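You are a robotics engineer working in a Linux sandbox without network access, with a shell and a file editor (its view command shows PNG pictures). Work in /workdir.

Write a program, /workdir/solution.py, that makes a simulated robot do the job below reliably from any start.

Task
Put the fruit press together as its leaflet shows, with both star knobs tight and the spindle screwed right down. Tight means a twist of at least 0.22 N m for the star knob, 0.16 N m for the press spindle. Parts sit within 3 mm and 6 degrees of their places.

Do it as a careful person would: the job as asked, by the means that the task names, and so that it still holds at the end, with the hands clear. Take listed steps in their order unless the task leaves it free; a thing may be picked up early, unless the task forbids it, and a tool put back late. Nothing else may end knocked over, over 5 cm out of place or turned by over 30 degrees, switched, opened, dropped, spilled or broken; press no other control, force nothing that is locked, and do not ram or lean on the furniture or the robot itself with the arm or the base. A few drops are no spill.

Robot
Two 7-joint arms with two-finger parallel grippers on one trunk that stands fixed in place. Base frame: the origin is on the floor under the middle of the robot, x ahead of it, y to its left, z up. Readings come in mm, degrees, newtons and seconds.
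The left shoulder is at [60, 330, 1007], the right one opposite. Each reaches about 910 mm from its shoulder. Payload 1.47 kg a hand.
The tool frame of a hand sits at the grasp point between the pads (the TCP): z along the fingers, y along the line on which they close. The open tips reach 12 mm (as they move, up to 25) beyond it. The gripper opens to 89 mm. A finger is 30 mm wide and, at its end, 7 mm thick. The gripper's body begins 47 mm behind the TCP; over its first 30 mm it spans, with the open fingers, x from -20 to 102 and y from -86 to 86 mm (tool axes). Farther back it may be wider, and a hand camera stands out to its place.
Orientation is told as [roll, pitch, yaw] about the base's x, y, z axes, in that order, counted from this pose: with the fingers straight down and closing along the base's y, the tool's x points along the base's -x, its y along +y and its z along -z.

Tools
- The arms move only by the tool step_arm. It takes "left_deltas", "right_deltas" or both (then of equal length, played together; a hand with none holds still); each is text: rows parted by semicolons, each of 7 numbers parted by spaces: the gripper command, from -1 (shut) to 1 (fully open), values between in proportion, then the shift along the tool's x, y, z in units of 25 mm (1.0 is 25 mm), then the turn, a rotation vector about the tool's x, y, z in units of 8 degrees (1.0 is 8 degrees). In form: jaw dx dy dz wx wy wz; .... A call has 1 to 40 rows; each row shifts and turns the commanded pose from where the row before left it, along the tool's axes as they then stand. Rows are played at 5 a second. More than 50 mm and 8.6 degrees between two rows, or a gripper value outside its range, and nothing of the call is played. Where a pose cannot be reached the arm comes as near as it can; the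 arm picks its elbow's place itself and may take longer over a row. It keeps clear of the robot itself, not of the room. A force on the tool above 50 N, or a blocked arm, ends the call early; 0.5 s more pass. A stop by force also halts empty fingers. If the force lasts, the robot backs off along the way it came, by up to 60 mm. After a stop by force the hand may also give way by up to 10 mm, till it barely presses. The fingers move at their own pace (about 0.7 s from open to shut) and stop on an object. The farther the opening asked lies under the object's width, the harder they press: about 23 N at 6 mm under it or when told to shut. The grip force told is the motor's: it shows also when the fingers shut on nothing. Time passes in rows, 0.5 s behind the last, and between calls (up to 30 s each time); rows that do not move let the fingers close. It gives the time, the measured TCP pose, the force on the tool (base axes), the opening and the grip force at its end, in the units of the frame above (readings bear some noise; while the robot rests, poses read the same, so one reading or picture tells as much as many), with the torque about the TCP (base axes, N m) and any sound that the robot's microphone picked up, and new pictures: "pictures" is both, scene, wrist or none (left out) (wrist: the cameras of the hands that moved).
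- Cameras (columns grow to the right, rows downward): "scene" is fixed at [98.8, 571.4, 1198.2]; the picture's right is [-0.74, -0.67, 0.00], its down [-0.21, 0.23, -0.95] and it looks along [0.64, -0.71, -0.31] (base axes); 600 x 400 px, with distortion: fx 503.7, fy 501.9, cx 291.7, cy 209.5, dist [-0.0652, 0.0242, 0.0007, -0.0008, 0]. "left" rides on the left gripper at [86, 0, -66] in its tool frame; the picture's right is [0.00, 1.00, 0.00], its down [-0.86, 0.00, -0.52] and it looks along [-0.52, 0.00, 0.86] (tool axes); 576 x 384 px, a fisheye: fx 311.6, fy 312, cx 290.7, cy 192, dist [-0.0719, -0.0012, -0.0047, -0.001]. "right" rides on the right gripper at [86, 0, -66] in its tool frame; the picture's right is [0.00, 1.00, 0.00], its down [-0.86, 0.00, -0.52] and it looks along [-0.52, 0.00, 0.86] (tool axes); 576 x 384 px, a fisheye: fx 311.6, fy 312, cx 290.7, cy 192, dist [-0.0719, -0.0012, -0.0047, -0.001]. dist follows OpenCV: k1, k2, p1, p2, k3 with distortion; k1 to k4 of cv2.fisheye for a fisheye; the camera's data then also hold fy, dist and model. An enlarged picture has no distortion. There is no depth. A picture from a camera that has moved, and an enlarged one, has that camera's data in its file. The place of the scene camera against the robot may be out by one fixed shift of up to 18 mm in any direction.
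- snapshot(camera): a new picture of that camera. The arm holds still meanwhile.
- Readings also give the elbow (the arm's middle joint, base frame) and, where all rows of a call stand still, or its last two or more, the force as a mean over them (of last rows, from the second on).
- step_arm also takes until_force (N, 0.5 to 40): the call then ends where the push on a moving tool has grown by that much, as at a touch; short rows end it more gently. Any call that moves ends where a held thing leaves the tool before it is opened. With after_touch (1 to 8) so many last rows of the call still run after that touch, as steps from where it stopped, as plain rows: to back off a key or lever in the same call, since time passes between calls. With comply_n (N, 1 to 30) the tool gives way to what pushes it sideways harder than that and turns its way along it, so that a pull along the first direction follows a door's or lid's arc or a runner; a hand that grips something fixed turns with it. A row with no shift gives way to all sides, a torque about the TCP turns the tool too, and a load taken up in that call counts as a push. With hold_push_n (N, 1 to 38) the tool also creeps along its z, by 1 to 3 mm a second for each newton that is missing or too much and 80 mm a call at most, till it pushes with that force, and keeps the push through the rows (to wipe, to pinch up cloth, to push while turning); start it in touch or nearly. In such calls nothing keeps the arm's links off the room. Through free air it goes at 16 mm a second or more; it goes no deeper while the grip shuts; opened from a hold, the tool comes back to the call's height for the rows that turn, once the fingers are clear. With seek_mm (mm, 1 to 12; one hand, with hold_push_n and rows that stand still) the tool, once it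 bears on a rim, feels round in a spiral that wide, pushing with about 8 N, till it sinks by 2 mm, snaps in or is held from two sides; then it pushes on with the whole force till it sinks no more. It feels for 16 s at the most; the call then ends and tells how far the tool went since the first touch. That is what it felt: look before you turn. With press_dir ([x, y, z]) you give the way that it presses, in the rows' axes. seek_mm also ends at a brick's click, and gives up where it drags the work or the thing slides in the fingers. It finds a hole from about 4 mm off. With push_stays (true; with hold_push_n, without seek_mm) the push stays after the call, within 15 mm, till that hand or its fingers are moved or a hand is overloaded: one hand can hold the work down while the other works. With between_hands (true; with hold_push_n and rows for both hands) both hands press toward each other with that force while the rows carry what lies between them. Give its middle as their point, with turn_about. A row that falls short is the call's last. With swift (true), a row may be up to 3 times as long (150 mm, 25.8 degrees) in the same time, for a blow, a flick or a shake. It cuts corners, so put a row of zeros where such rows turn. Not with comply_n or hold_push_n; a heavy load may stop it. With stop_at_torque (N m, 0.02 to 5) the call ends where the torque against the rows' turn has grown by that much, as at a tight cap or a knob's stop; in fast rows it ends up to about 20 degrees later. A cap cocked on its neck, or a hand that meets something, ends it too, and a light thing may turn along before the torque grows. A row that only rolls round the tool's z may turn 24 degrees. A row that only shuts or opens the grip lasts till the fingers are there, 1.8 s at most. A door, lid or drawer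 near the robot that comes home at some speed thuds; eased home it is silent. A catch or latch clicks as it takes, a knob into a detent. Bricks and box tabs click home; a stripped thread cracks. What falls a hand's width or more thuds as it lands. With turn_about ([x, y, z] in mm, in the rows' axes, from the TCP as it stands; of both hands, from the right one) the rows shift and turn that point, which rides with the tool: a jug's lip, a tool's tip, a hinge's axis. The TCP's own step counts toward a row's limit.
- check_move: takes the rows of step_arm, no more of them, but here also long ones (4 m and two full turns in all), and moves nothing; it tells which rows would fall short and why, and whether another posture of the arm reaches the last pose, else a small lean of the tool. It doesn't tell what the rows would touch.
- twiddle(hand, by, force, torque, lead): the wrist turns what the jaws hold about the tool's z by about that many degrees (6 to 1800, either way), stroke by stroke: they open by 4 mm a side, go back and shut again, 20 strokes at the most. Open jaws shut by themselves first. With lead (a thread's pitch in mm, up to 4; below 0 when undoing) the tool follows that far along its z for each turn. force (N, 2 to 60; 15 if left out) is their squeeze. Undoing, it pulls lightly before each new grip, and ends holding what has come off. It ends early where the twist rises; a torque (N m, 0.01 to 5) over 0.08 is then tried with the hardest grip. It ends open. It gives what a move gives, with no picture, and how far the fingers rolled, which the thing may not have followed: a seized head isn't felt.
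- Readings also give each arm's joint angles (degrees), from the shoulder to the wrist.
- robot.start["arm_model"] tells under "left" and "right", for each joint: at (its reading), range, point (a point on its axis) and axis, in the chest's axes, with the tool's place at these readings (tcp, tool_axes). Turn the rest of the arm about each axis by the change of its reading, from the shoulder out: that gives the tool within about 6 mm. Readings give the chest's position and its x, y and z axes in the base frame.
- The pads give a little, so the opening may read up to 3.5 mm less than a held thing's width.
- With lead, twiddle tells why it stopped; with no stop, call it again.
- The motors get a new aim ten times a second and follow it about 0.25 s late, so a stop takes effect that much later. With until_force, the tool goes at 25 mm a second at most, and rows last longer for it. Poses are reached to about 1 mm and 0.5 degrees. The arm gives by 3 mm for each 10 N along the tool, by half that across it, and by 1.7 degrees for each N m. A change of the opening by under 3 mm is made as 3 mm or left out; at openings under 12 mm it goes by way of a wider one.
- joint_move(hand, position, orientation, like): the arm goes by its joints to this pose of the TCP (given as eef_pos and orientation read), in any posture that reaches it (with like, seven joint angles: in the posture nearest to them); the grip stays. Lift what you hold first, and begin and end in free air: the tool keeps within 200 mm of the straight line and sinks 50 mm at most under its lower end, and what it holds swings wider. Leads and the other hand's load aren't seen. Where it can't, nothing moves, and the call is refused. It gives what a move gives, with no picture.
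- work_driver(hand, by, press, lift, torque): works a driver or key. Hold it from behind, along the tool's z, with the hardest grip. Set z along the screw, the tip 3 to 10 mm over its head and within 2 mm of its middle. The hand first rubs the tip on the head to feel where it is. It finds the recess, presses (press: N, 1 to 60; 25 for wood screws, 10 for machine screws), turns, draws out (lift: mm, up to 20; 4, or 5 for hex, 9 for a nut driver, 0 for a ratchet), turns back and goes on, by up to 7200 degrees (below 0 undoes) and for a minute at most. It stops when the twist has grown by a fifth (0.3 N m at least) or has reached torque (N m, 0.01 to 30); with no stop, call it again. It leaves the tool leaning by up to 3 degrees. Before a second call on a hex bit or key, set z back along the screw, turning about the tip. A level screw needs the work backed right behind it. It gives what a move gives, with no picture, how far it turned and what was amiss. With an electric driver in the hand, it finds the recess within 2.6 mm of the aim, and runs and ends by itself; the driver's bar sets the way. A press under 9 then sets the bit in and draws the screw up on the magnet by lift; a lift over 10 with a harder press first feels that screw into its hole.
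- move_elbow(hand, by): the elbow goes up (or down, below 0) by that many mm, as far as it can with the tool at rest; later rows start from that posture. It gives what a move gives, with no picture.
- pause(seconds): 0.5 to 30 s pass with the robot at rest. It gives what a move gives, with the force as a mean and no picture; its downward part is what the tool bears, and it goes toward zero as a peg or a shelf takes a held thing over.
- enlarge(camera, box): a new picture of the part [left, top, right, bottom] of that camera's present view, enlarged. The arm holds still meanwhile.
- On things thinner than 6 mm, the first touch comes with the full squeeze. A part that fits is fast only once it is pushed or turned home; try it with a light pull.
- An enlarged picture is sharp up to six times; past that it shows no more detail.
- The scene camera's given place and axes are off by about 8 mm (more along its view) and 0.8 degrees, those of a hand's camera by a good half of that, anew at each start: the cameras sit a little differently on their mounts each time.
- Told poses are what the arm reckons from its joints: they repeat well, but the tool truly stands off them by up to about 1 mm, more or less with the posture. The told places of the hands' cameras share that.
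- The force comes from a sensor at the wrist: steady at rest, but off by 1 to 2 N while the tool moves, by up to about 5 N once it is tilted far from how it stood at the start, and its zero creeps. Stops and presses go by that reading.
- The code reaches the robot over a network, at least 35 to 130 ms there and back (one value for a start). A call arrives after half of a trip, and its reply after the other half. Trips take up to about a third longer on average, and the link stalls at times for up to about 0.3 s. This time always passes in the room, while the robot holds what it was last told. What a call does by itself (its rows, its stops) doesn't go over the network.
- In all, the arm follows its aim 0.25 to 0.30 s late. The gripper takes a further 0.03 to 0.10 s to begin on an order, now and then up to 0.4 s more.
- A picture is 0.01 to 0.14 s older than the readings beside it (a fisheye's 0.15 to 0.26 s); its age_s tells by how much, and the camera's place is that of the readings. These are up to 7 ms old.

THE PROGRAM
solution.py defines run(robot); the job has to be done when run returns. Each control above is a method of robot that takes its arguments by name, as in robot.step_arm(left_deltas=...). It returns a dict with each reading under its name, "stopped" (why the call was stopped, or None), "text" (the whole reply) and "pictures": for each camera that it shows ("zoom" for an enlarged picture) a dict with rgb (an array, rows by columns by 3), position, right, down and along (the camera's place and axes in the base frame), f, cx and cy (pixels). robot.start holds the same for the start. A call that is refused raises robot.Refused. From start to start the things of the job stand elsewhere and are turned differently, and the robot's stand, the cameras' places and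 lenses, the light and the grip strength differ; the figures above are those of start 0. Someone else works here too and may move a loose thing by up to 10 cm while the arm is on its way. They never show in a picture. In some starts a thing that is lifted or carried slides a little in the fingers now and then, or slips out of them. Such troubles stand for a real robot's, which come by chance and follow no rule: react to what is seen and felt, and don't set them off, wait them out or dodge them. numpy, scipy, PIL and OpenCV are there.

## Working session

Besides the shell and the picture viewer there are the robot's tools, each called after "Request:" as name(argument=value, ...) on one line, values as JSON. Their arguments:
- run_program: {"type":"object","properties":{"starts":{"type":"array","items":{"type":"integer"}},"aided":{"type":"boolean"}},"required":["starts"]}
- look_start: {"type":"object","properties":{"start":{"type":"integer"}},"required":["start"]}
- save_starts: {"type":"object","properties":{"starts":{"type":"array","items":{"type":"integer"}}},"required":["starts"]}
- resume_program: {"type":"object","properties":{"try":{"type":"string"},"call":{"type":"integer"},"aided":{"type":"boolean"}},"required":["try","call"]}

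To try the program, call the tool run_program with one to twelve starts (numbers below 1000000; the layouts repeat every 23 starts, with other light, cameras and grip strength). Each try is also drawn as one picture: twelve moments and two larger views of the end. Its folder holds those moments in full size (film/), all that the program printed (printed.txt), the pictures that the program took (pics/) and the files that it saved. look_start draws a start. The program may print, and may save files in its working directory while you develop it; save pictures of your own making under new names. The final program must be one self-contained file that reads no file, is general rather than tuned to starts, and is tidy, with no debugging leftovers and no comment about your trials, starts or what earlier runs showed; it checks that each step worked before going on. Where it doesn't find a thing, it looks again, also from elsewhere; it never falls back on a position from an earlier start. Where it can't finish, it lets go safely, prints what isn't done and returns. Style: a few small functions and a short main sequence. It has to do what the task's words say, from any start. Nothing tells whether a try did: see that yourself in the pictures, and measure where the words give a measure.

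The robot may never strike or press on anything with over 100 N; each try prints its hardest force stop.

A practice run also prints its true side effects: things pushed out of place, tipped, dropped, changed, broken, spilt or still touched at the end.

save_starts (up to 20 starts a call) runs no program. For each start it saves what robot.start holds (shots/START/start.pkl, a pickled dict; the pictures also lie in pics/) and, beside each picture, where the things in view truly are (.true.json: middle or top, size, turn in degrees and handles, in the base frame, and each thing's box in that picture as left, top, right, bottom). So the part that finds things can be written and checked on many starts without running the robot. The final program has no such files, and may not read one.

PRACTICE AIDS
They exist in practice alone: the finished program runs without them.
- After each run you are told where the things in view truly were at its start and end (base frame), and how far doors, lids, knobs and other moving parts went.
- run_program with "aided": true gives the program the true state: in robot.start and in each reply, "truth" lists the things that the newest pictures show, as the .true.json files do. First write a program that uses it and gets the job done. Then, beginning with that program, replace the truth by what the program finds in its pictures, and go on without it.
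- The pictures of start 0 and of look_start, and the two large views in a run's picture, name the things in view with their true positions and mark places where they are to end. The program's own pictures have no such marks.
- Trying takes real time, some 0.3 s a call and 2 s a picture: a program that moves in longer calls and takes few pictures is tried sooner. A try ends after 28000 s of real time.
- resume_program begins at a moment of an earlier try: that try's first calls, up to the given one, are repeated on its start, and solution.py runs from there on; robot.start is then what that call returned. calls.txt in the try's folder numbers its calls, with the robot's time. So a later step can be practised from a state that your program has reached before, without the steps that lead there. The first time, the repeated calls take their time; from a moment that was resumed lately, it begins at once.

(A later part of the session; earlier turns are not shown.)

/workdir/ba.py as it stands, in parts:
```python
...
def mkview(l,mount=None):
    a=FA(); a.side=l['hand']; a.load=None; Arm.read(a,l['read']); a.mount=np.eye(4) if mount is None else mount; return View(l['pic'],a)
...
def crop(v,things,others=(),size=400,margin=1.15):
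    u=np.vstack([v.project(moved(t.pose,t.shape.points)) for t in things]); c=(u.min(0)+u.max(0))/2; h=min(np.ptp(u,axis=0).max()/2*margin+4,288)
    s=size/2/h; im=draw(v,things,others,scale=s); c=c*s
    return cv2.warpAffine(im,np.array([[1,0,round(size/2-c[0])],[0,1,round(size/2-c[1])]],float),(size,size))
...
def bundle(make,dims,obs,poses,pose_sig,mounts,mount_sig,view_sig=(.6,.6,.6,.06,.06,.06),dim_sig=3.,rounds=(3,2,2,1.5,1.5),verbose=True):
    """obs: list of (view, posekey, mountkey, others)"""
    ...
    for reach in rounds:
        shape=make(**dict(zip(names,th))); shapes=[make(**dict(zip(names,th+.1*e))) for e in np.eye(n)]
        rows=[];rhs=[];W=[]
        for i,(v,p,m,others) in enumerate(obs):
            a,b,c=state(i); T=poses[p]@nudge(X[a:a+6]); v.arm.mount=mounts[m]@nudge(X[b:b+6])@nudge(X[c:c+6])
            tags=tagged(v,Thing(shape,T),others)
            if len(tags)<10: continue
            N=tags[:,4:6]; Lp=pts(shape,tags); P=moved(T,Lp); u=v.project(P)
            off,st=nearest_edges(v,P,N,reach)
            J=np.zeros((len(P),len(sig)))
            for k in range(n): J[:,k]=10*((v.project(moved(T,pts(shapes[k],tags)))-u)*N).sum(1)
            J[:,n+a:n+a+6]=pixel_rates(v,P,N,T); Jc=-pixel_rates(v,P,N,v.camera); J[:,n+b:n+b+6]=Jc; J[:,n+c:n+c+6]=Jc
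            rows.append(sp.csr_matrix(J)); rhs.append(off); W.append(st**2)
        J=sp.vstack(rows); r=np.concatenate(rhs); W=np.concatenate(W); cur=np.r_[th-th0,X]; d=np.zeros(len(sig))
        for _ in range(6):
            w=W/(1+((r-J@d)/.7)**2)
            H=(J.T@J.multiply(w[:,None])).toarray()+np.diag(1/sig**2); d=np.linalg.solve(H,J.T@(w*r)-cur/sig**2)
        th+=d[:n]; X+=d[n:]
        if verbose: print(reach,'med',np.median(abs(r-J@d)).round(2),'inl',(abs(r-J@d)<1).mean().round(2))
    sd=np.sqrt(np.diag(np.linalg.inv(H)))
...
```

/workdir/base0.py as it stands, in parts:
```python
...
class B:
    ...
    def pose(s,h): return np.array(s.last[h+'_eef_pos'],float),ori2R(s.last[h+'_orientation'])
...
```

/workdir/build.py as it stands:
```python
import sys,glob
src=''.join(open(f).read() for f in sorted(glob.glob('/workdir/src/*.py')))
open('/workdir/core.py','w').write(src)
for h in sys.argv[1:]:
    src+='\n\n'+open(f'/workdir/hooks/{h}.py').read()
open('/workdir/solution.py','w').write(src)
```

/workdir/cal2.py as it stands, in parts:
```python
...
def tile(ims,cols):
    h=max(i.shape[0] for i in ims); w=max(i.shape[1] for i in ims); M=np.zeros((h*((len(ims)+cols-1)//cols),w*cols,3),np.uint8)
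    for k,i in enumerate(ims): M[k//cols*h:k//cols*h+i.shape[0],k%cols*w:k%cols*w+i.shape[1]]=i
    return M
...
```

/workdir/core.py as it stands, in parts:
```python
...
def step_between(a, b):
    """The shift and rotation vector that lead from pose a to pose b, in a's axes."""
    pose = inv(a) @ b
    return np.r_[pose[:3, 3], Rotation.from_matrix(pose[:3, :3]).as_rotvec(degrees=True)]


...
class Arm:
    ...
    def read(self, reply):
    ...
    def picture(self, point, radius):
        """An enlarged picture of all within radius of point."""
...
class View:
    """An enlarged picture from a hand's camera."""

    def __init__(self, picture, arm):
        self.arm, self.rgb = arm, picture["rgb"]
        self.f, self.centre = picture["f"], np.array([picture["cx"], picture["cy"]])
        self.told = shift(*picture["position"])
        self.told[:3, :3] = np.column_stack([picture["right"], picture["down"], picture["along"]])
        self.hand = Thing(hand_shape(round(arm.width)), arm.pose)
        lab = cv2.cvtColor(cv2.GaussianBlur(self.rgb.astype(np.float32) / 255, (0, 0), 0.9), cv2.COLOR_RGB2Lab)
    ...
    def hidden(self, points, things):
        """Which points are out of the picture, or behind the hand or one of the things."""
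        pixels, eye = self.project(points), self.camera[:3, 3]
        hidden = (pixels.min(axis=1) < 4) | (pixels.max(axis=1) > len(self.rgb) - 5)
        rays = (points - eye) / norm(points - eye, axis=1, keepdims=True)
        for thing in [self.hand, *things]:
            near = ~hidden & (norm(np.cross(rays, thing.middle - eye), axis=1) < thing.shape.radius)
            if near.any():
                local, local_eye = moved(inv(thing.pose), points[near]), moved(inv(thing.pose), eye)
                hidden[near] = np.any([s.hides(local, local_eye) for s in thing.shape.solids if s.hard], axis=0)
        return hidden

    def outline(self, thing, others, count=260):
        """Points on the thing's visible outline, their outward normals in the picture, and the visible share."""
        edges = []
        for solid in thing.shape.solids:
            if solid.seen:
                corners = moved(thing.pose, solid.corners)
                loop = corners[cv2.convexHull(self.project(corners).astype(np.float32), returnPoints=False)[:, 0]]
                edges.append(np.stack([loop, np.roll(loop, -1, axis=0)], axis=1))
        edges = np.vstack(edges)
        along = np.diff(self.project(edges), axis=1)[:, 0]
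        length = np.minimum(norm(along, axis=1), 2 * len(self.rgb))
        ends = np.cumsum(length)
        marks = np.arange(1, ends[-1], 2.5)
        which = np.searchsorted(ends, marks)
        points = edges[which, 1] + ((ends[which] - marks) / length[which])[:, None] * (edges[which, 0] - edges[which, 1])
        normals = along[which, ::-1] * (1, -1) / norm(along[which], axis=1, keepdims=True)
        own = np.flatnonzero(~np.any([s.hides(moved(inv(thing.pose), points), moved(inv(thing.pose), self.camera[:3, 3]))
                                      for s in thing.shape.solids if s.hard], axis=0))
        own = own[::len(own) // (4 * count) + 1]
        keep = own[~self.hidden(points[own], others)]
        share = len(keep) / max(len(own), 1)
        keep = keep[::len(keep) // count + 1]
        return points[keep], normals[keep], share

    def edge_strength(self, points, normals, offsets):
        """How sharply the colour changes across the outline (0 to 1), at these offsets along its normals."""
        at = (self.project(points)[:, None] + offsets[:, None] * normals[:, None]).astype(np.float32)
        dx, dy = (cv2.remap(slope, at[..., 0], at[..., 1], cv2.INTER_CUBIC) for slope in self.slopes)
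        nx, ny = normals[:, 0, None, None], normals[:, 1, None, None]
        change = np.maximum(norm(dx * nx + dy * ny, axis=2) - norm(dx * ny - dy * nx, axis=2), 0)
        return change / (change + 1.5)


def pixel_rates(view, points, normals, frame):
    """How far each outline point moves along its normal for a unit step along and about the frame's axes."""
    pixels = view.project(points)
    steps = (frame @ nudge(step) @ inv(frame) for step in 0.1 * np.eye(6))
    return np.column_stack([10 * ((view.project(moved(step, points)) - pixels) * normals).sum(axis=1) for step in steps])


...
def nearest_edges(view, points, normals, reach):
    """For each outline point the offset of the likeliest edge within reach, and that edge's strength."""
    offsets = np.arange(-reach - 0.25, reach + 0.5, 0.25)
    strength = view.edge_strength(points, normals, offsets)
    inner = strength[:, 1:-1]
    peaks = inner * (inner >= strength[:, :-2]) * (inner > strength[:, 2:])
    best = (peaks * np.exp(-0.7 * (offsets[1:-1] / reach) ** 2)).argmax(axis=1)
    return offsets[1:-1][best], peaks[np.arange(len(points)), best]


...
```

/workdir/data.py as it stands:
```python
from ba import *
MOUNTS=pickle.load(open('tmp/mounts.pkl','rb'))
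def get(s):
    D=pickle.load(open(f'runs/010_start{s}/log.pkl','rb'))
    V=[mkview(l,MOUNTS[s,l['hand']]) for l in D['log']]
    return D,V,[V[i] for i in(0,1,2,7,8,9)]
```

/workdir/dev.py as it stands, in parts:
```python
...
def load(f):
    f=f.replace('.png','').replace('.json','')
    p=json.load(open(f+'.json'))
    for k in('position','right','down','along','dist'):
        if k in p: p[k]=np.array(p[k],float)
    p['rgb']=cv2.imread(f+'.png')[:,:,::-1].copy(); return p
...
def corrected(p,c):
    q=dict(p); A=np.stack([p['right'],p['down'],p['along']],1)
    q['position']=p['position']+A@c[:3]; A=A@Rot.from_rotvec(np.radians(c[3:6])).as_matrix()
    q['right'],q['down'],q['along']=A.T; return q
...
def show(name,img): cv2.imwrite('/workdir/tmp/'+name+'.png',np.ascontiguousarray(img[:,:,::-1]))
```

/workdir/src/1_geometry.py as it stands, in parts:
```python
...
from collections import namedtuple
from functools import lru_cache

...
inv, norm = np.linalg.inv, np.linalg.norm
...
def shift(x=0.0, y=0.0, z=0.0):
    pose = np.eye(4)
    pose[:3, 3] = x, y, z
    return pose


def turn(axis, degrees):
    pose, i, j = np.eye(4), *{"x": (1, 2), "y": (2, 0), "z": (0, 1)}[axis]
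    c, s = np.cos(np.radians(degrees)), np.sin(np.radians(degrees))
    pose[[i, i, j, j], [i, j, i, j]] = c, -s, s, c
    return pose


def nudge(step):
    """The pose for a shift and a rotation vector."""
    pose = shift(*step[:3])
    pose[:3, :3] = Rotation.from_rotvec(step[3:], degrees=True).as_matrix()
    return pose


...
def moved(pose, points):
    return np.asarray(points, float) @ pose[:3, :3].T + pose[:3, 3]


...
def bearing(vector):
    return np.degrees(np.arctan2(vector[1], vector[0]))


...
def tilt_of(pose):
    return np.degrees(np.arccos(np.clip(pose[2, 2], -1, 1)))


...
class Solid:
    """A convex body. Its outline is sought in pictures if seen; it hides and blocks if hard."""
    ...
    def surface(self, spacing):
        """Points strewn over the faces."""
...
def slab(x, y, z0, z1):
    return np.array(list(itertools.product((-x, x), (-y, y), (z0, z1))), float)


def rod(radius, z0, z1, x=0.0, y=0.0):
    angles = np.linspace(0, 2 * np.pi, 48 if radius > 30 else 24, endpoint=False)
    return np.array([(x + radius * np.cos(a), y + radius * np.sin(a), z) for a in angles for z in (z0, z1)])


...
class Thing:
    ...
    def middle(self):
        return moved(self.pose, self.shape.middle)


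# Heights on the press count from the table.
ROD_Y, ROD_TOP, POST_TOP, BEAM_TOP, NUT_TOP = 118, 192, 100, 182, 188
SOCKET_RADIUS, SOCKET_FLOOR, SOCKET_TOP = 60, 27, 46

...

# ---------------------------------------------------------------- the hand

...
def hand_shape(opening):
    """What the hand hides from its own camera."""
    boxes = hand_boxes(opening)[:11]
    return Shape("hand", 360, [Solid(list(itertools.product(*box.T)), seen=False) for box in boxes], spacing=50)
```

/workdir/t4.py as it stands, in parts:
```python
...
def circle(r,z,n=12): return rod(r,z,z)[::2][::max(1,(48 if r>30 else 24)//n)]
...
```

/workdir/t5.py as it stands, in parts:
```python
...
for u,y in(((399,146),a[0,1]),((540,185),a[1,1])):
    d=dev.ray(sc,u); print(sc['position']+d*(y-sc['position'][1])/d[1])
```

```bash
cd /workdir; python3 - <<'E'
import re
s=open('src/1_geometry.py').read()
a=s.index('def rod('); b=s.index('# ---------------------------------------------------------------- the hand')
new='''def circle(radius, z, count=12):
    angles = np.linspace(0, 2 * np.pi, count, endpoint=False)
    return np.column_stack([radius * np.cos(angles), radius * np.sin(angles), np.full(count, z)])


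def lathe(*profile, x=0, y=0):
    """The corners of an upright round body, from (radius, height) pairs."""
    return np.vstack([circle(radius, z, 48 if radius > 30 else 24) for radius, z in profile]) + (x, y, 0)


def rod(radius, z0, z1, x=0, y=0):
    return lathe((radius, z0), (radius, z1), x=x, y=y)


def disc(radius, z, x=0, y=0):
    """A circle that shows on a face."""
    return Solid(rod(radius, z, z + 0.02, x, y), hard=False)


def ring(inner, outer, z0, z1):
    sector = [(r * np.cos(a), r * np.sin(a), z) for r in (inner, outer) for a in (-0.131, 0.131) for z in (z0, z1)]
    return [Solid(moved(turn("z", a), sector), seen=False) for a in range(0, 360, 15)]


def grid(xs, ys, zs):
    return np.array(list(itertools.product(xs, ys, zs)), float)


class Shape:
    """A kind of thing, upright with its foot at the origin.

    It looks the same after a turn by period; marks are (colour, points) pairs by which it is told from afar.
    """

    def __init__(self, name, period, solids, marks=(), spacing=4):
        self.name, self.period, self.solids, self.marks = name, period, solids, marks
        self.points = np.vstack([solid.surface(spacing) for solid in solids if solid.hard])
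        self.low, self.high = self.points.min(axis=0), self.points.max(axis=0)
        self.middle, self.radius = (self.low + self.high) / 2, norm(self.high - self.low) / 2


class Thing:
    def __init__(self, shape, pose):
        self.shape, self.pose, self.fitted = shape, pose, False

    @property
    def middle(self):
        return moved(self.pose, self.shape.middle)


# Heights on the press count from the table.
ROD_Y, ROD_TOP, POST_TOP, BEAM_TOP, NUT_TOP = 118, 192, 100, 182, 188
SOCKET_RADIUS, SOCKET_FLOOR, SOCKET_TOP = 60, 27, 46

BASE = Shape("base", 180, [
    Solid(slab(99.6, 154.7, 1.4, 20.2)), Solid(lathe((90.5, 20.5), (91.3, 39.7)), hard=False), disc(86.7, 39.7),
    *ring(87.2, 90.8, 20, 39.4), Solid(rod(70, 20, SOCKET_TOP), seen=False),
    *(disc(3.8, 22, x, y) for x in (-82, 82) for y in (-138, 138)),
    *(Solid(rod(radius, z0, z1, y=y)) for y in (-ROD_Y, ROD_Y)
      for radius, z0, z1 in ((16.7, 20.4, 28.5), (10.8, 29, POST_TOP), (3.8, POST_TOP, ROD_TOP - 1.5)))],
    [("red", np.vstack([circle(30, 25), circle(80, 30)])), ("wood", grid((-85, -45, 45, 85), (-140, -105, 105, 140), [20]))],
    spacing=5)
STAVE = Shape("stave", 180, [Solid(np.vstack([slab(12, 5, 0, 97), slab(10.5, 3.5, 97, 100)])),
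                             Solid(slab(10.5, 3.5, 100, 100.02), hard=False)],
              [("pale wood", grid((-7, 7), [0], (10, 30, 50, 70, 90))), ("table", grid((-25, 25), (-5, 5), (10, 50, 90)))], spacing=3)
SLOTS = [shift(x, y, 6) for x in range(-95, 96, 38) for y in (-36, 36)]
RACK = Shape("stave rack", 180, [Solid(slab(118, 48, 0, 6)), *(Solid(slab(118, 12, 6, 22) + (0, y, 0), seen=False) for y in (-36, 36))],
             [("slate", grid(range(-100, 101, 40), (-12, 12), [6])), ("pale wood", np.array([moved(slot, (0, 0, 95)) for slot in SLOTS]))],
             spacing=6)
HOOP = Shape("hoop", 15, [Solid(rod(71, 0, 18), hard=False), disc(55, 18), *ring(55, 71, 0, 18)],
             [("red", circle(63, 15)), ("table", circle(35, 0))])
PLATE = Shape("pressing plate", 15, [Solid(rod(53, 0, 15)), Solid(rod(15, 15, 81)), Solid(rod(13, 81, 85)), disc(13, 85)],
              [("wood", circle(45, 12)), ("steel", circle(7, 85, 4)), ("table", circle(70, 0))])
SLEEVE = Shape("sleeve", 15, [Solid(rod(10.8, 0, 60)), disc(10.8, 60), disc(5.7, 60)],
               [("black", grid([0], [0], [57])), ("steel", circle(8.3, 60, 8)), ("table", circle(26, 0))])
BEAM = Shape("crossbeam", 180, [Solid(slab(140, 18, 0, 22)), Solid(rod(15, 22, 28)), disc(8.3, 28),
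                                disc(4.75, 22, -ROD_Y), disc(4.75, 22, ROD_Y)],
             [("brass", circle(11.5, 27, 8)), ("wood", grid((-132, -95, -50, 50, 95, 132), (-10, 10), [20]))])
KNOB = Shape("star knob", 72, [Solid(rod(9, 0, 8), seen=False), Solid(rod(14.5, 9, 24.5)), *(
    Solid(moved(turn("z", a), rod(6.5, 9, 24.5, y=11.2))) for a in range(0, 360, 72))],
    [("black", circle(10, 20, 8)), ("table", circle(32, 0))])
SPINDLE = Shape("spindle", 180, [
    Solid(lathe((3, 0), (5, 2), (5, 36))), Solid(rod(6.3, 36, 52), seen=False),
    Solid(lathe((12, 52), (14, 54), (14, 80), (12, 82))),
    *(Solid(moved(shift(z=72) @ turn("y", a), rod(4, 13, 45))) for a in (-90, 90))],
    [("red", grid((-7, 7), [0], (60, 75))), ("steel", grid((-40, -32, -24, 24, 32, 40), [0], [72])),
     ("steel", grid([0], [0], (6, 14, 22, 30)))], spacing=3)
STAND = Shape("spindle stand", 180, [Solid(slab(20, 18, 0, 40)), disc(7.5, 40), Solid(slab(32, 18, 0, 3))],
              [("pale wood", grid((-14, 14), (-12, 0, 12), [38])), ("table", grid((-42, 0, 42), (-32, 32), [0]))])
TILTED = turn("x", -50)
LEAFLET = Shape("leaflet", 360, [Solid(moved(TILTED, slab(210, 1, 0, 297) @ turn("x", -90)[:3, :3].T @ np.eye(3)))], spacing=12)


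'''
new=new[:new.index('TILTED')]+'''LEAFLET = Shape("leaflet", 360, [Solid(moved(turn("y", 40), slab(1, 210, 2, 297)))],
                [("paper", moved(turn("y", 40), grid([0], (-203, -140, -70, 0, 70, 140, 203), (8, 50, 100)))),
                 ("table", grid([-12], range(-200, 201, 50), [0]))], spacing=12)


'''
s=s[:a]+new+s[b:]
open('src/1_geometry.py','w').write(s)
E
cat > src/3_vision.py <<'E'


# ---------------------------------------------------------------- measuring in pictures

# The middle and spread of brightness, red over green and green over blue, as logarithms relative to the table.
COLOURS = {"table": ((-0.05, 0, 0), (0.35, 0.05, 0.08)), "red": ((-0.9, 0.8, -0.1), (0.6, 0.3, 0.15)),
           "wood": ((-0.65, 0.24, 0.16), (0.45, 0.08, 0.13)), "pale wood": ((-0.25, 0.18, 0.22), (0.4, 0.09, 0.11)),
           "brass": ((-0.3, 0.19, 0.7), (0.5, 0.15, 0.3)), "steel": ((0.1, -0.05, -0.15), (0.6, 0.07, 0.08)),
           "black": ((-1.9, -0.05, -0.1), (0.9, 0.15, 0.17)), "slate": ((-0.95, 0.04, -0.04), (0.35, 0.07, 0.09)),
           "paper": ((0.35, -0.02, -0.13), (0.3, 0.07, 0.1))}


class View:
    """An enlarged picture from a hand's camera."""

    def __init__(self, picture, arm):
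        self.arm, self.rgb = arm, picture["rgb"]
        self.f, self.centre = picture["f"], np.array([picture["cx"], picture["cy"]])
        self.told = shift(*picture["position"])
        self.told[:3, :3] = np.column_stack([picture["right"], picture["down"], picture["along"]])
        self.hand = Thing(hand_shape(round(arm.width)), arm.pose)
        lab = cv2.cvtColor(cv2.GaussianBlur(self.rgb.astype(np.float32) / 255, (0, 0), 0.9), cv2.COLOR_RGB2Lab)
        self.slopes = [cv2.Sobel(lab, -1, *axis, scale=1 / 8) for axis in ((1, 0), (0, 1))]

    @property
    def camera(self):
        return self.told @ self.arm.mount

    def project(self, points):
        local = moved(inv(self.camera), points)
        return self.centre + self.f * local[..., :2] / np.maximum(local[..., 2:], 5)

    def sample(self, image, points):
        """The image's values where the points (rows by columns) show; zero outside."""
        return cv2.remap(image, self.project(points).astype(np.float32), None, cv2.INTER_LINEAR)

    @cached_property
    def open_part(self):
        """One where the hand does not cover the picture, else zero."""
        mask = np.ones(self.rgb.shape[:2], np.float32)
        for solid in self.hand.shape.solids:
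            cv2.fillConvexPoly(mask, cv2.convexHull(self.project(moved(self.hand.pose, solid.corners)).astype(np.int32)), 0)
        return cv2.erode(mask, np.ones((13, 13)))

    @cached_property
    def colours(self):
        """For each named colour, how much each pixel is like it."""
        logs = np.log(cv2.GaussianBlur(self.rgb.astype(np.float32), (0, 0), 0.8) + 4)
        level = raster(self.camera[2, 3] - 450)[::4, ::4]
        pixels = self.sample(logs, level)[self.sample(self.open_part, level) > 0.99]
        pixels = pixels[np.argsort(pixels.sum(axis=1))]
        logs -= np.median(pixels[int(0.45 * len(pixels)):int(0.7 * len(pixels))], axis=0)
        tones = np.dstack([logs.mean(axis=2), logs[..., 0] - logs[..., 1], logs[..., 1] - logs[..., 2]])
        return {name: (self.open_part * np.exp(-0.5 * (((tones - middle) / spread) ** 2).sum(axis=2))).astype(np.float32)
                for name, (middle, spread) in COLOURS.items()}

    def hidden(self, points, things):
        """Which points are out of the picture, or behind the hand or one of the things."""
        pixels, eye = self.project(points), self.camera[:3, 3]
        hidden = (pixels.min(axis=1) < 4) | (pixels.max(axis=1) > len(self.rgb) - 5)
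        rays = (points - eye) / norm(points - eye, axis=1, keepdims=True)
        for thing in [self.hand, *things]:
            near = ~hidden & (norm(np.cross(rays, thing.middle - eye), axis=1) < thing.shape.radius)
            if near.any():
                hidden[near] = thing.hides(points[near], eye)
        return hidden

    def outline(self, thing, others, count=260):
        """Points on the thing's visible outline, their outward normals in the picture, and the visible share."""
        edges = []
        for solid in thing.shape.solids:
            if solid.seen:
                corners = moved(thing.pose, solid.corners)
                loop = corners[cv2.convexHull(self.project(corners).astype(np.float32), returnPoints=False)[:, 0]]
                edges.append(np.stack([loop, np.roll(loop, -1, axis=0)], axis=1))
        edges = np.vstack(edges)
        along = np.diff(self.project(edges), axis=1)[:, 0]
        length = np.minimum(norm(along, axis=1), 2 * len(self.rgb))
        ends = np.cumsum(length)
        marks = np.arange(1, ends[-1], max(2.5, ends[-1] / 5 / count))
        which = np.searchsorted(ends, marks)
        points = edges[which, 1] + ((ends[which] - marks) / length[which])[:, None] * (edges[which, 0] - edges[which, 1])
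        normals = along[which, ::-1] * (1, -1) / norm(along[which], axis=1, keepdims=True)
        own = np.flatnonzero(~thing.hides(points, self.camera[:3, 3]))
        keep = own[~self.hidden(points[own], others)]
        share = len(keep) / max(len(own), 1)
        keep = keep[::len(keep) // count + 1]
        return points[keep], normals[keep], share

    def edge_strength(self, points, normals, offsets):
        """How sharply the colour changes across the outline (0 to 1), at these offsets along its normals."""
        at = (self.project(points)[:, None] + offsets[:, None] * normals[:, None]).astype(np.float32)
        dx, dy = (cv2.remap(slope, at, None, cv2.INTER_CUBIC) for slope in self.slopes)
        nx, ny = normals[:, 0, None, None], normals[:, 1, None, None]
        change = np.maximum(norm(dx * nx + dy * ny, axis=2) - norm(dx * ny - dy * nx, axis=2), 0)
        return change / (change + 1.5)

    def rates(self, points, normals, frame):
        """How far each outline point moves along its normal for a unit step along and about the frame's axes."""
        pixels = self.project(points)
        steps = (frame @ nudge(step) @ inv(frame) for step in 0.1 * np.eye(6))
        return np.column_stack([10 * ((self.project(moved(step, points)) - pixels) * normals).sum(axis=1) for step in steps])


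def best_grid_step(strength_at, rates, spans):
    """The step within the spans that lays an outline on the most edges; the grid's spacing, also in pixels."""
    pixels = spans * np.sqrt((rates ** 2).mean(axis=0))
    blur = 1.0
    while np.prod(2 * (pixels / blur).round() + 1) > 7000:
        blur *= 1.15
    counts = (pixels / blur).round().astype(int)
    steps = np.array(list(itertools.product(*(np.linspace(-s, s, 2 * n + 1) if n else [0] for s, n in zip(spans, counts)))))
    offsets = (steps @ rates.T).round().astype(int)
    reach = np.abs(offsets).max() + 1
    strength = strength_at(np.arange(-reach, reach + 1.0)).astype(np.float32)
    strength = cv2.dilate(strength, np.ones((1, 2 * int(blur / 1.6) + 1)))
    strength = cv2.GaussianBlur(strength, (0, 1), 0.5 * blur, sigmaY=0.1)
    score = strength[np.arange(len(rates)), offsets + reach].mean(axis=1)
    score -= 0.01 * ((steps / np.maximum(spans, 1e-9)) ** 2).sum(axis=1)
    return steps[score.argmax()], spans / np.maximum(counts, 1), blur


def nearest_edges(strength_at, reach):
    """For each outline point the offset of the likeliest edge within reach, and that edge's strength."""
    offsets = np.arange(-reach - 0.25, reach + 0.5, 0.25)
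    strength = strength_at(offsets)
    inner = strength[:, 1:-1]
    peaks = inner * (inner >= strength[:, :-2]) * (inner > strength[:, 2:])
    best = (peaks * np.exp(-0.7 * (offsets[1:-1] / reach) ** 2)).argmax(axis=1)
    return offsets[1:-1][best], peaks[np.arange(len(peaks)), best]


Match = namedtuple("Match", "pose score share weight")


def fit(views, thing, spans, others=(), frame=None):
    """Lays the thing's outline on the pictures' edges, by steps within spans along and about the frame's axes.

    The score tells how much of the visible outline lies on edges, the share how much of the outline is visible,
    and the weight (a matrix) how well each step is known.
    """
    frame = shift(*thing.middle) if frame is None else frame
    others = [other for other in others if other is not thing]
    spans, total, trial = np.array(spans, float), np.zeros(6), Thing(thing.shape, thing.pose)
    free, search, blur = spans > 0, spans, np.inf
    for reach in (None, None, None, 3.0, 2.0, 2.0):
        if reach is None and blur < 1.6:
            continue
        outlines = [(view, *view.outline(trial, others)) for view in views]
        share = max(outline[3] for outline in outlines)
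        outlines = [outline[:3] for outline in outlines if len(outline[1]) >= 12]
        if not outlines:
            return Match(thing.pose, 0.0, 0.0, None)
        rates = np.vstack([view.rates(points, normals, frame @ nudge(total)) for view, points, normals in outlines])

        def strength_at(offsets):
            return np.vstack([view.edge_strength(points, normals, offsets) for view, points, normals in outlines])

        if reach is None:
            step, spacing, blur = best_grid_step(strength_at, rates, search)
            total, search = total + step, np.minimum(1.5 * spacing, spans)
        else:
            offsets, strength = nearest_edges(strength_at, reach)
            step, prior = np.zeros(free.sum()), 2 / spans[free] ** 2
            for _ in range(5):
                misses = offsets - rates[:, free] @ step
                weighted = rates[:, free].T * strength ** 2 / (1 + (misses / 0.9) ** 2)
                weight = weighted @ rates[:, free] + np.diag(prior)
                step = np.linalg.solve(weight, weighted @ offsets - prior * total[free])
            total[free] += step
        trial.pose = frame @ nudge(total) @ inv(frame) @ thing.pose
    return Match(trial.pose, float(np.mean(np.minimum(strength / 0.55, 1) * (np.abs(misses) < 1.4))), share, weight)


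# ---------------------------------------------------------------- telling things by their colours

CELL = 2.5


def raster(z):
    """The table top's area at the level z, as rows by columns of points."""
    x, y = np.meshgrid(np.arange(440, 1030, CELL), np.arange(-740, 580, CELL), indexing="ij")
    return np.dstack([x, y, np.full_like(x, z)])


class Overview:
    """Some wide pictures, laid over one another at any level."""

    def __init__(self, views, table):
        self.views, self.table, self.maps = views, table, {}

    def colour_map(self, colour, height):
        if (colour, height) not in self.maps:
            level = raster(self.table + height)
            like = sum(view.sample(view.colours[colour], level) for view in self.views)
            seen = sum(view.sample(view.open_part, level) for view in self.views)
            self.maps[colour, height] = np.pad((like + 0.03) / (seen + 0.2), 100)
        return self.maps[colour, height]

    def scores(self, shape, pose):
        """How well the shape's marks agree with the pictures, for this pose shifted to each cell."""
        rows, columns = raster(0).shape[:2]
        product = 1
        for colour, points in shape.marks:
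            cells = (moved(pose, points) / (CELL, CELL, 3)).round().astype(int) + (100, 100, 0)
            product = product * sum(self.colour_map(colour, 3 * k)[i:i + rows, j:j + columns] for i, j, k in cells) / len(cells)
        return product ** (1 / len(shape.marks))

    def candidates(self, shape, rest, count, around=None):
        """The likeliest poses and their scores, for a shape that rests as given and may be turned any way."""
        period = shape.period if tilt_of(rest) < 1 else 360
        turns = [turn("z", a) @ rest for a in np.arange(0, period, np.clip(600 / shape.radius, 3, 15))]
        scores = np.array([self.scores(shape, pose) for pose in turns])
        best, level, found = scores.max(axis=0), raster(self.table), []
        if around is not None:
            best[norm(level[..., :2] - around[:2], axis=2) > 170] = 0
        for _ in range(count):
            i, j = np.unravel_index(best.argmax(), best.shape)
            found.append((shift(*level[i, j]) @ turns[scores[:, i, j].argmax()], best[i, j]))
            best[norm(level - level[i, j], axis=2) < 20] = 0
        return found
E
python3 - <<'E'
s=open('/workdir/src/1_geometry.py').read()
s=s.replace('from functools import lru_cache','from functools import cached_property, lru_cache')
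s=s.replace('''        return moved(self.pose, self.shape.middle)
''','''        return moved(self.pose, self.shape.middle)

    def hides(self, points, eye):
        points, eye = moved(inv(self.pose), points), moved(inv(self.pose), eye)
        return np.any([solid.hides(points, eye) for solid in self.shape.solids if solid.hard], axis=0)
''')
open('/workdir/src/1_geometry.py','w').write(s)
s=open('/workdir/ba.py').read()
s=s.replace('nearest_edges(v,P,N,reach)','nearest_edges(lambda o:v.edge_strength(P,N,o),reach)').replace('pixel_rates(v,','v.rates(')
open('/workdir/ba.py','w').write(s)
E
python3 build.py; cat > t6.py <<'E'
from data import *
LY=shift(z=14)@turn('y',90)@turn('z',90)@shift(z=-67)
for s in(0,1,3,4,5,6):
    D,V,sv=get(s); o=Overview(sv,740); print('start',s,D['yc'])
    for sh,rest,n in((BASE,np.eye(4),1),(RACK,np.eye(4),1),(LEAFLET,np.eye(4),1),(HOOP,np.eye(4),1),(PLATE,np.eye(4),1),(BEAM,np.eye(4),1),(SLEEVE,np.eye(4),2),(KNOB,np.eye(4),2),(STAND,np.eye(4),1),(SPINDLE,LY,1),(SPINDLE,shift(z=4),1)):
        t=time.time(); c=o.candidates(sh,rest,n+1); out=[]
        for p,sc in c:
            m=fit(sv,Thing(sh,p),[5,5,0,0,0,0 if sh.period==15 else 36 if sh is KNOB else 8]); out.append('(%4.0f %4.0f %4.0f) %.2f e%.2f'%(*m.pose[:2,3],bearing(m.pose[:,0]),sc,m.score))
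        print('  ',sh.name[:8].ljust(8),' | '.join(out),'%.1fs'%(time.time()-t))
E
python3 t6.py
```

```text
start 0 -200
   base     ( 731 -200   -3) 0.78 e0.47 | ( 726 -200   -0) 0.72 e0.89 1.5s
   stave ra ( 669  105   90) 0.85 e0.95 | ( 673   76   90) 0.74 e0.30 0.2s
   leaflet  ( 856 -201   -3) 0.57 e0.64 | ( 585 -504 -174) 0.56 e0.10 0.5s
   hoop     ( 766 -576   12) 0.86 e0.99 | ( 750 -579   12) 0.43 e0.39 0.2s
   pressing ( 858  110    7) 0.72 e0.87 | ( 848  110   14) 0.45 e0.30 0.2s
   crossbea ( 541 -157   87) 0.77 e0.93 | ( 542 -139   87) 0.46 e0.65 0.2s
   sleeve   ( 704  294    0) 0.78 e0.82 | ( 615 -168    0) 0.57 e0.69 | ( 501  213    0) 0.52 e0.16 0.2s
   star kno ( 715 -422   41) 0.69 e0.66 | ( 546 -424   80) 0.64 e0.62 | ( 472  369   18) 0.52 e0.18 0.1s
   spindle  ( 655 -471 -180) 0.58 e0.43 | ( 555  -49   88) 0.57 e0.28 0.1s
   spindle  ( 950  -71  -63) 0.53 e0.27 | ( 941 -378 -142) 0.48 e0.22 0.2s
   spindle  ( 651 -472   99) 0.53 e0.46 | ( 857 -284   52) 0.51 e0.29 0.4s
start 1 -100
   base     ( 730 -100   -2) 0.78 e0.57 | ( 726 -101   -0) 0.76 e0.88 1.4s
   stave ra ( 674  204   90) 0.86 e0.97 | ( 677  177   86) 0.76 e0.27 0.3s
   leaflet  ( 940 -190   -2) 0.81 e0.80 | ( 939 -226   -2) 0.79 e0.48 0.5s
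   hoop     ( 804 -350   12) 0.84 e0.98 | ( 892 -261    0) 0.46 e0.22 0.2s
   pressing ( 909  212    7) 0.79 e0.87 | ( 904  215   14) 0.49 e0.41 0.2s
   crossbea ( 563  -52   85) 0.75 e0.81 | ( 561  -74   85) 0.45 e0.51 0.2s
   sleeve   ( 600  395    0) 0.76 e0.86 | ( 505  -32    0) 0.70 e0.83 | ( 500  218    0) 0.53 e0.18 0.2s
   star kno ( 576 -324  -24) 0.65 e0.65 | ( 570 -400   28) 0.63 e0.67 | ( 586 -337   69) 0.48 e0.21 0.2s
   spindle  ( 575   43   86) 0.53 e0.48 | ( 559 -159   85) 0.53 e0.45 0.1s
   spindle  ( 926 -227   36) 0.55 e0.26 | ( 923 -359  140) 0.52 e0.29 0.2s
   spindle  ( 651 -371   85) 0.61 e0.63 | ( 949  -79   21) 0.52 e0.33 0.4s
start 3 -150
   base     ( 731 -150    3) 0.78 e0.54 | ( 723 -150   -1) 0.74 e0.56 1.5s
   stave ra ( 668  155   90) 0.81 e0.97 | ( 673  123   81) 0.72 e0.23 0.2s
   leaflet  ( 938 -101   -4) 0.83 e0.82 | ( 935 -143   -4) 0.81 e0.51 0.6s
   hoop     ( 808 -453    6) 0.90 e0.91 | ( 812 -437    6) 0.44 e0.37 0.2s
   pressing ( 824  154    7) 0.75 e0.91 | ( 822  149   14) 0.49 e0.44 0.2s
   crossbea ( 550 -123  111) 0.75 e0.88 | ( 558 -144  111) 0.43 e0.59 0.2s
   sleeve   ( 571  295    0) 0.79 e0.93 | ( 528   59    0) 0.75 e0.94 | ( 501  213    0) 0.53 e0.18 0.2s
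   star kno ( 578 -483   40) 0.58 e0.65 | ( 522 -379    9) 0.57 e0.71 | ( 473  369   31) 0.45 e0.23 0.2s
   spindle  ( 652 -420   91) 0.72 e0.72 | ( 655 -435    2) 0.55 e0.37 0.1s
   spindle  ( 593 -427  141) 0.73 e0.62 | ( 922 -259  145) 0.56 e0.29 0.2s
   spindle  ( 943    5   26) 0.56 e0.33 | ( 949   22   19) 0.51 e0.26 0.4s
start 4 -50
   base     ( 729  -50   -2) 0.78 e0.53 | ( 722  -50    1) 0.74 e0.61 1.6s
   stave ra ( 670  255   90) 0.84 e0.96 | ( 671  224   89) 0.74 e0.27 0.2s
   leaflet  ( 886 -156    0) 0.77 e0.76 | ( 886 -198    0) 0.73 e0.46 0.5s
   hoop     ( 758 -332    0) 0.87 e0.95 | ( 851 -246    6) 0.46 e0.17 0.2s
   pressing ( 942  234    7) 0.77 e0.87 | ( 937  236    7) 0.46 e0.49 0.2s
   crossbea ( 568   16   86) 0.73 e0.81 | ( 570   38   86) 0.47 e0.51 0.2s
   sleeve   ( 838  155    0) 0.74 e0.83 | ( 540  387    0) 0.66 e0.94 | ( 499  320    0) 0.51 e0.18 0.2s
   star kno ( 546 -302   76) 0.62 e0.68 | ( 598 -207   58) 0.58 e0.65 | ( 468 -387   17) 0.48 e0.24 0.2s
   spindle  ( 576   62   85) 0.57 e0.42 | ( 578   87   87) 0.57 e0.46 0.1s
   spindle  ( 883 -122  153) 0.54 e0.30 | ( 988 -192  -35) 0.52 e0.28 0.2s
   spindle  ( 649 -320   83) 0.59 e0.54 | ( 888 -279  133) 0.52 e0.28 0.4s
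start 5 -200
   base     ( 729 -200    2) 0.78 e0.54 | ( 723 -200    1) 0.74 e0.62 1.5s
   stave ra ( 670  105   90) 0.85 e0.95 | ( 669   76   90) 0.75 e0.39 0.2s
   leaflet  ( 935 -197   -3) 0.81 e0.75 | ( 934 -219   -3) 0.78 e0.53 0.5s
   hoop     ( 814 -455   12) 0.86 e0.95 | ( 797 -452    6) 0.43 e0.36 0.2s
   pressing ( 559  158   14) 0.67 e0.81 | ( 978 -293   14) 0.42 e0.28 0.2s
   crossbea ( 563 -265   90) 0.77 e0.73 | ( 563 -243   90) 0.46 e0.50 0.2s
   sleeve   ( 681  276    0) 0.81 e0.83 | ( 769   -0    0) 0.68 e0.77 | ( 499  427    0) 0.54 e0.27 0.2s
   star kno ( 559 -565  -12) 0.60 e0.47 | ( 507 -324   10) 0.52 e0.63 | ( 470  362   13) 0.51 e0.29 0.2s
   spindle  ( 651 -470   88) 0.83 e0.87 | ( 655 -443   81) 0.68 e0.32 0.1s
   spindle  ( 695 -603  -99) 0.79 e0.70 | ( 920 -355  143) 0.52 e0.28 0.2s
   spindle  ( 635 -566   85) 0.62 e0.37 | ( 947  -96   35) 0.51 e0.39 0.4s
start 6 -100
   base     ( 730 -100   -2) 0.77 e0.54 | ( 725 -101   -0) 0.74 e0.90 1.4s
   stave ra ( 668  205   90) 0.81 e0.98 | ( 676  174   96) 0.71 e0.30 0.2s
   leaflet  ( 946 -136   -4) 0.82 e0.82 | ( 943 -184   -4) 0.79 e0.46 0.5s
   hoop     ( 826 -374   12) 0.91 e0.97 | ( 827 -357   12) 0.49 e0.35 0.2s
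   pressing ( 842  191    7) 0.78 e0.93 | ( 840  186   14) 0.52 e0.45 0.2s
   crossbea ( 581  -89   91) 0.73 e0.85 | ( 580  -64   91) 0.42 e0.55 0.2s
   sleeve   ( 558  253    0) 0.79 e0.93 | ( 505  -33    0) 0.75 e0.95 | ( 500  203    0) 0.53 e0.21 0.2s
   star kno ( 574 -300   18) 0.63 e0.70 | ( 571 -406   73) 0.59 e0.63 | ( 583 -315   61) 0.47 e0.24 0.2s
   spindle  ( 652 -370   88) 0.81 e0.90 | ( 648 -344   96) 0.67 e0.35 0.1s
   spindle  ( 607 -461   -1) 0.78 e0.77 | ( 935 -177   31) 0.55 e0.29 0.2s
   spindle  ( 957  -31   24) 0.50 e0.36 | ( 956  -63  165) 0.50 e0.26 0.4s
```

```bash
cd /workdir; cat > ba_parts.py <<'E'
from data import *
import sys,os
LY=shift(z=14)@turn('y',90)@turn('z',90)@shift(z=-67)
if not os.path.exists('tmp/worlds.pkl'):
    Wd={}
    for s in(0,1,3,4,5,6):
        D,V,sv=get(s); o=Overview(sv,740); W={'base':shift(725,D['yc'],740)}
        W['base']=fit(V,Thing(BASE,W['base']),[2,2,0,0,0,.5]).pose
        for nm,sh,rest,n in(('rack',RACK,np.eye(4),1),('leaflet',LEAFLET,np.eye(4),1),('hoop',HOOP,np.eye(4),1),('plate',PLATE,np.eye(4),1),('beam',BEAM,np.eye(4),1),('sleeve',SLEEVE,np.eye(4),2),('knob',KNOB,np.eye(4),2),('spindle',SPINDLE,shift(z=4) if s in(0,1,4) else LY,1)):
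            for k,(p,sc) in enumerate(o.candidates(sh,rest,n)):
                W[nm+(str(k) if n>1 else '')]=fit(sv,Thing(sh,p),[6,6,0,0,0,0 if sh.period==15 else 36 if sh is KNOB else 8]).pose
        W['stand']=shift(652,D['yc']-270,740)@turn('z',90)
        for k,t in enumerate(D['truth'][:12]): W[f'stave{k}']=shift(*t['centre'][:2],746)@turn('z',90)
        Wd[s]=W
    pickle.dump(Wd,open('tmp/worlds.pkl','wb'))
Wd=pickle.load(open('tmp/worlds.pkl','rb'))
SH=dict(base=BASE,rack=RACK,leaflet=LEAFLET,hoop=HOOP,plate=PLATE,beam=BEAM,sleeve=SLEEVE,knob=KNOB,spindle=SPINDLE,stand=STAND,stave=STAVE)
kind=lambda k:k.rstrip('0123456789')
VV={s:get(s)[1] for s in Wd}
L=pickle.load(open('runs/004_start2/log.pkl','rb'))
VV[2]=[mkview(l,MOUNTS[2,'right']) for l in L[:12]]
Wd[2]=dict(base=shift(724.5,-98.8,740),hoop=shift(786,-357,740),beam=shift(545,-53,740)@turn('z',-98),stand=shift(652,-369,740)@turn('z',90))
Wd[2]['knob']=fit(VV[2][7:8],Thing(KNOB,shift(545,-408,740)),[6,6,0,0,0,36]).pose
Wd[2]['spindle']=Overview(VV[2][8:9],740).candidates(SPINDLE,LY,1)[0][0] if 0 else None
c=dev.onz(dev.corrected(L[8]['pic'],step_between(np.eye(4),MOUNTS[2,'right'])),(243,291),754); e=dev.onz(dev.corrected(L[8]['pic'],step_between(np.eye(4),MOUNTS[2,'right'])),(540,365),754)
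Wd[2]['spindle']=fit(VV[2][8:9],Thing(SPINDLE,shift(c[0],c[1],740)@turn('z',bearing(c-e))@LY),[4,4,0,0,0,4]).pose
def go(name,make,dims,psig,show=3,**k):
    obs=[];poses={};mounts={}
    for s,W in Wd.items():
        things={k:Thing(SH[kind(k)],p) for k,p in W.items()}
        for key,t in things.items():
            if kind(key)!=name or (name=='stave' and key[-1] not in '05'): continue
            others=[o for o in things.values() if o is not t]
            for v in VV[s]:
                v.arm.mount=MOUNTS[s,v.arm.side]
                if v.outline(t,others)[2]>.45:
                    import copy; w=copy.copy(v); w.arm=copy.copy(v.arm)
                    obs.append((w,(s,key),(s,v.arm.side),others)); poses[s,key]=t.pose; mounts[s,v.arm.side]=MOUNTS[s,v.arm.side]
    print(name,len(obs))
    shape,poses,_,dv=bundle(make,dims,obs,poses,psig,mounts,[.2,.2,.2,.02,.02,.02],**k)
    obs.sort(key=lambda o:-o[0].f/norm(o[0].camera[:3,3]-poses[o[1]][:3,3])*(1.3-abs(o[0].camera[2,2]))**.5)
    return poses,[crop(o[0],[Thing(shape,poses[o[1]])],o[3],size=300) for o in obs[:show]]
ims=[]
def hoop(ro,h,ri,zi): return Shape('',15,[Solid(rod(ro,0,h),hard=False),disc(ri,zi),*ring(ri+.5,ro-.5,0,h-.3)],spacing=20)
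def plate(r,h,rs,hs,rc,hc): return Shape('',15,[Solid(rod(r,.5,h)),Solid(rod(rs,h+.3,hs)),Solid(rod(rc,hs+.3,hc)),disc(rc,hc+.05)],spacing=20)
def sleeve(r,h,rb): return Shape('',15,[Solid(rod(r,0,h)),disc(r,h),disc(rb,h)],spacing=20)
def beam(hx,hy,h,rn,hn,rh,x,r): return Shape('',180,[Solid(slab(hx,hy,.5,h)),Solid(rod(rn,h+.3,hn)),disc(rh,hn),disc(r,h,-x),disc(r,h,x)],spacing=20)
def stave(a,b,h,c,d): return Shape('',180,[Solid(np.vstack([slab(a,b,0,h-d),slab(a-c,b-c,h-d,h)]))],spacing=20)
def knob(R,rl,rc,z0,z1): return Shape('',72,[Solid(rod(9,0,8),seen=False),Solid(rod(rc,z0,z1)),*(Solid(moved(turn('z',a),rod(rl,z0,z1,y=R))) for a in range(0,360,72)),Solid(rod(rc-.3,z0-.4,z1+.4),seen=False)],spacing=20)
def spindle(z0,rp,z1,z2,rh,z3,zb,rb,lb): return Shape('',180,[Solid(lathe((rp-2,z0),(rp,z0+2),(rp,z1))),Solid(rod(6.3,z1-.5,z2),seen=False),Solid(lathe((rh-2,z2),(rh,z2+2),(rh,z3-2),(rh-2,z3))),*(Solid(moved(shift(z=zb)@turn('y',a),rod(rb,13,lb))) for a in(-90,90))],spacing=20)
def stand(a,b,h,r,f,fh): return Shape('',180,[Solid(slab(a,b,.3,h)),disc(r,h),Solid(slab(f,b,0,fh))],spacing=20)
def rack(a,b,h,w,hw): return Shape('',180,[Solid(slab(a,b,0,h)),*(Solid(slab(a,w,h,hw)+(0,y,0)) for y in(-36,36))],spacing=20)
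def leaflet(w,l,t): return Shape('',360,[Solid(moved(turn('y',t),slab(1,w,2,l)))],spacing=50)
S=[2,2,.01,.01,.01,3]
if __name__=='__main__':
  for a in(('hoop',hoop,dict(ro=71,h=18,ri=55,zi=18),S),('plate',plate,dict(r=53,h=15,rs=15,hs=81,rc=13,hc=85),S),('sleeve',sleeve,dict(r=10.8,h=60,rb=5.7),S),
    ('beam',beam,dict(hx=140,hy=18,h=22,rn=15,hn=28,rh=8.3,x=118,r=4.75),S),('stave',stave,dict(a=12,b=5,h=100,c=1.5,d=3),[1,1,.01,.01,.01,1]),
    ('knob',knob,dict(R=11.2,rl=6.5,rc=14.5,z0=9,z1=24.5),S),('spindle',spindle,dict(z0=0,rp=5,z1=36,z2=52,rh=14,z3=82,zb=72,rb=4,lb=45),[2,2,2,5,5,8]),
    ('stand',stand,dict(a=20,b=18,h=40,r=7.5,f=32,fh=3),S),('rack',rack,dict(a=118,b=48,h=6,w=12,hw=22),S),('leaflet',leaflet,dict(w=210,l=297,t=40),S)):
    P,i=go(*a,show=2,verbose=True); ims+=i
    if a[0]=='spindle':
        for k,p in P.items(): print(k,p[:3,3],moved(p,(0,0,67)),p[:3,2],p[:3,0])
  dev.show('m',tile(ims,5))
E
time python3 ba_parts.py | grep -v '^[0-9.]* med' 
```

```text
hoop 52
{'ro': '70.86±0.05', 'h': '18.11±0.14', 'ri': '56.17±0.04', 'zi': '16.21±0.14'}
plate 34
{'r': '52.84±0.08', 'h': '15.37±0.23', 'rs': '15.49±0.06', 'hs': '82.12±0.17', 'rc': '13.49±0.05', 'hc': '83.21±0.16'}
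sleeve 74
{'r': '11.07±0.03', 'h': '60.16±0.16', 'rb': '4.41±0.06'}
beam 64
{'hx': '139.38±0.08', 'hy': '17.72±0.03', 'h': '23.16±0.15', 'rn': '14.02±0.04', 'hn': '29.48±0.16', 'rh': '7.47±0.04', 'x': '117.59±0.09', 'r': '4.26±0.05'}
stave 94
{'a': '11.69±0.10', 'b': '5.10±0.04', 'h': '99.45±0.40', 'c': '0.93±0.25', 'd': '2.69±0.50'}
knob 75
{'R': '11.42±0.11', 'rl': '6.11±0.09', 'rc': '15.26±0.05', 'z0': '10.81±0.28', 'z1': '23.22±0.26'}
spindle 39
{'z0': '0.13±0.74', 'rp': '4.12±0.07', 'z1': '36.00±3.00', 'z2': '52.31±0.70', 'rh': '13.65±0.04', 'z3': '82.25±0.70', 'zb': '72.21±0.70', 'rb': '3.82±0.04', 'lb': '46.14±0.13'}
(0, 'spindle') [ 652.95 -471.1   744.  ] [ 652.83 -470.64  810.99] [-0.    0.01  1.  ] [-0.19  0.98 -0.01]
(1, 'spindle') [ 651.79 -372.96  743.92] [ 651.78 -371.27  810.9 ] [-0.    0.03  1.  ] [ 0.1   0.99 -0.03]
(3, 'spindle') [ 595.09 -427.54  756.03] [ 635.26 -373.93  754.94] [ 0.6   0.8  -0.02] [-0.79  0.59 -0.19]
(4, 'spindle') [ 649.89 -320.41  744.08] [ 650.69 -320.88  811.07] [ 0.01 -0.01  1.  ] [-0.    1.    0.01]
(5, 'spindle') [ 694.86 -602.87  755.54] [ 628.67 -592.72  753.44] [-0.99  0.15 -0.03] [-0.15 -0.99  0.02]
(6, 'spindle') [ 605.85 -460.84  754.67] [ 605.07 -527.83  753.75] [-0.01 -1.   -0.01] [ 1.   -0.01 -0.  ]
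(2, 'spindle') [ 718.51 -559.17  755.4 ] [ 734.46 -494.1   755.1 ] [ 0.24  0.97 -0.  ] [-0.97  0.24 -0.03]
stand 51
{'a': '19.85±0.05', 'b': '17.81±0.03', 'h': '40.05±0.18', 'r': '7.73±0.03', 'f': '31.79±0.08', 'fh': '3.71±0.50'}
rack 61
{'a': '119.15±0.09', 'b': '47.25±0.11', 'h': '0.50±0.12', 'w': '11.16±0.05', 'hw': '16.36±0.33'}
leaflet 7
{'w': '209.68±0.25', 'l': '297.00±3.00', 't': '37.65±0.20'}
real	0m43.763s
user	0m46.271s
sys	0m1.598s
```

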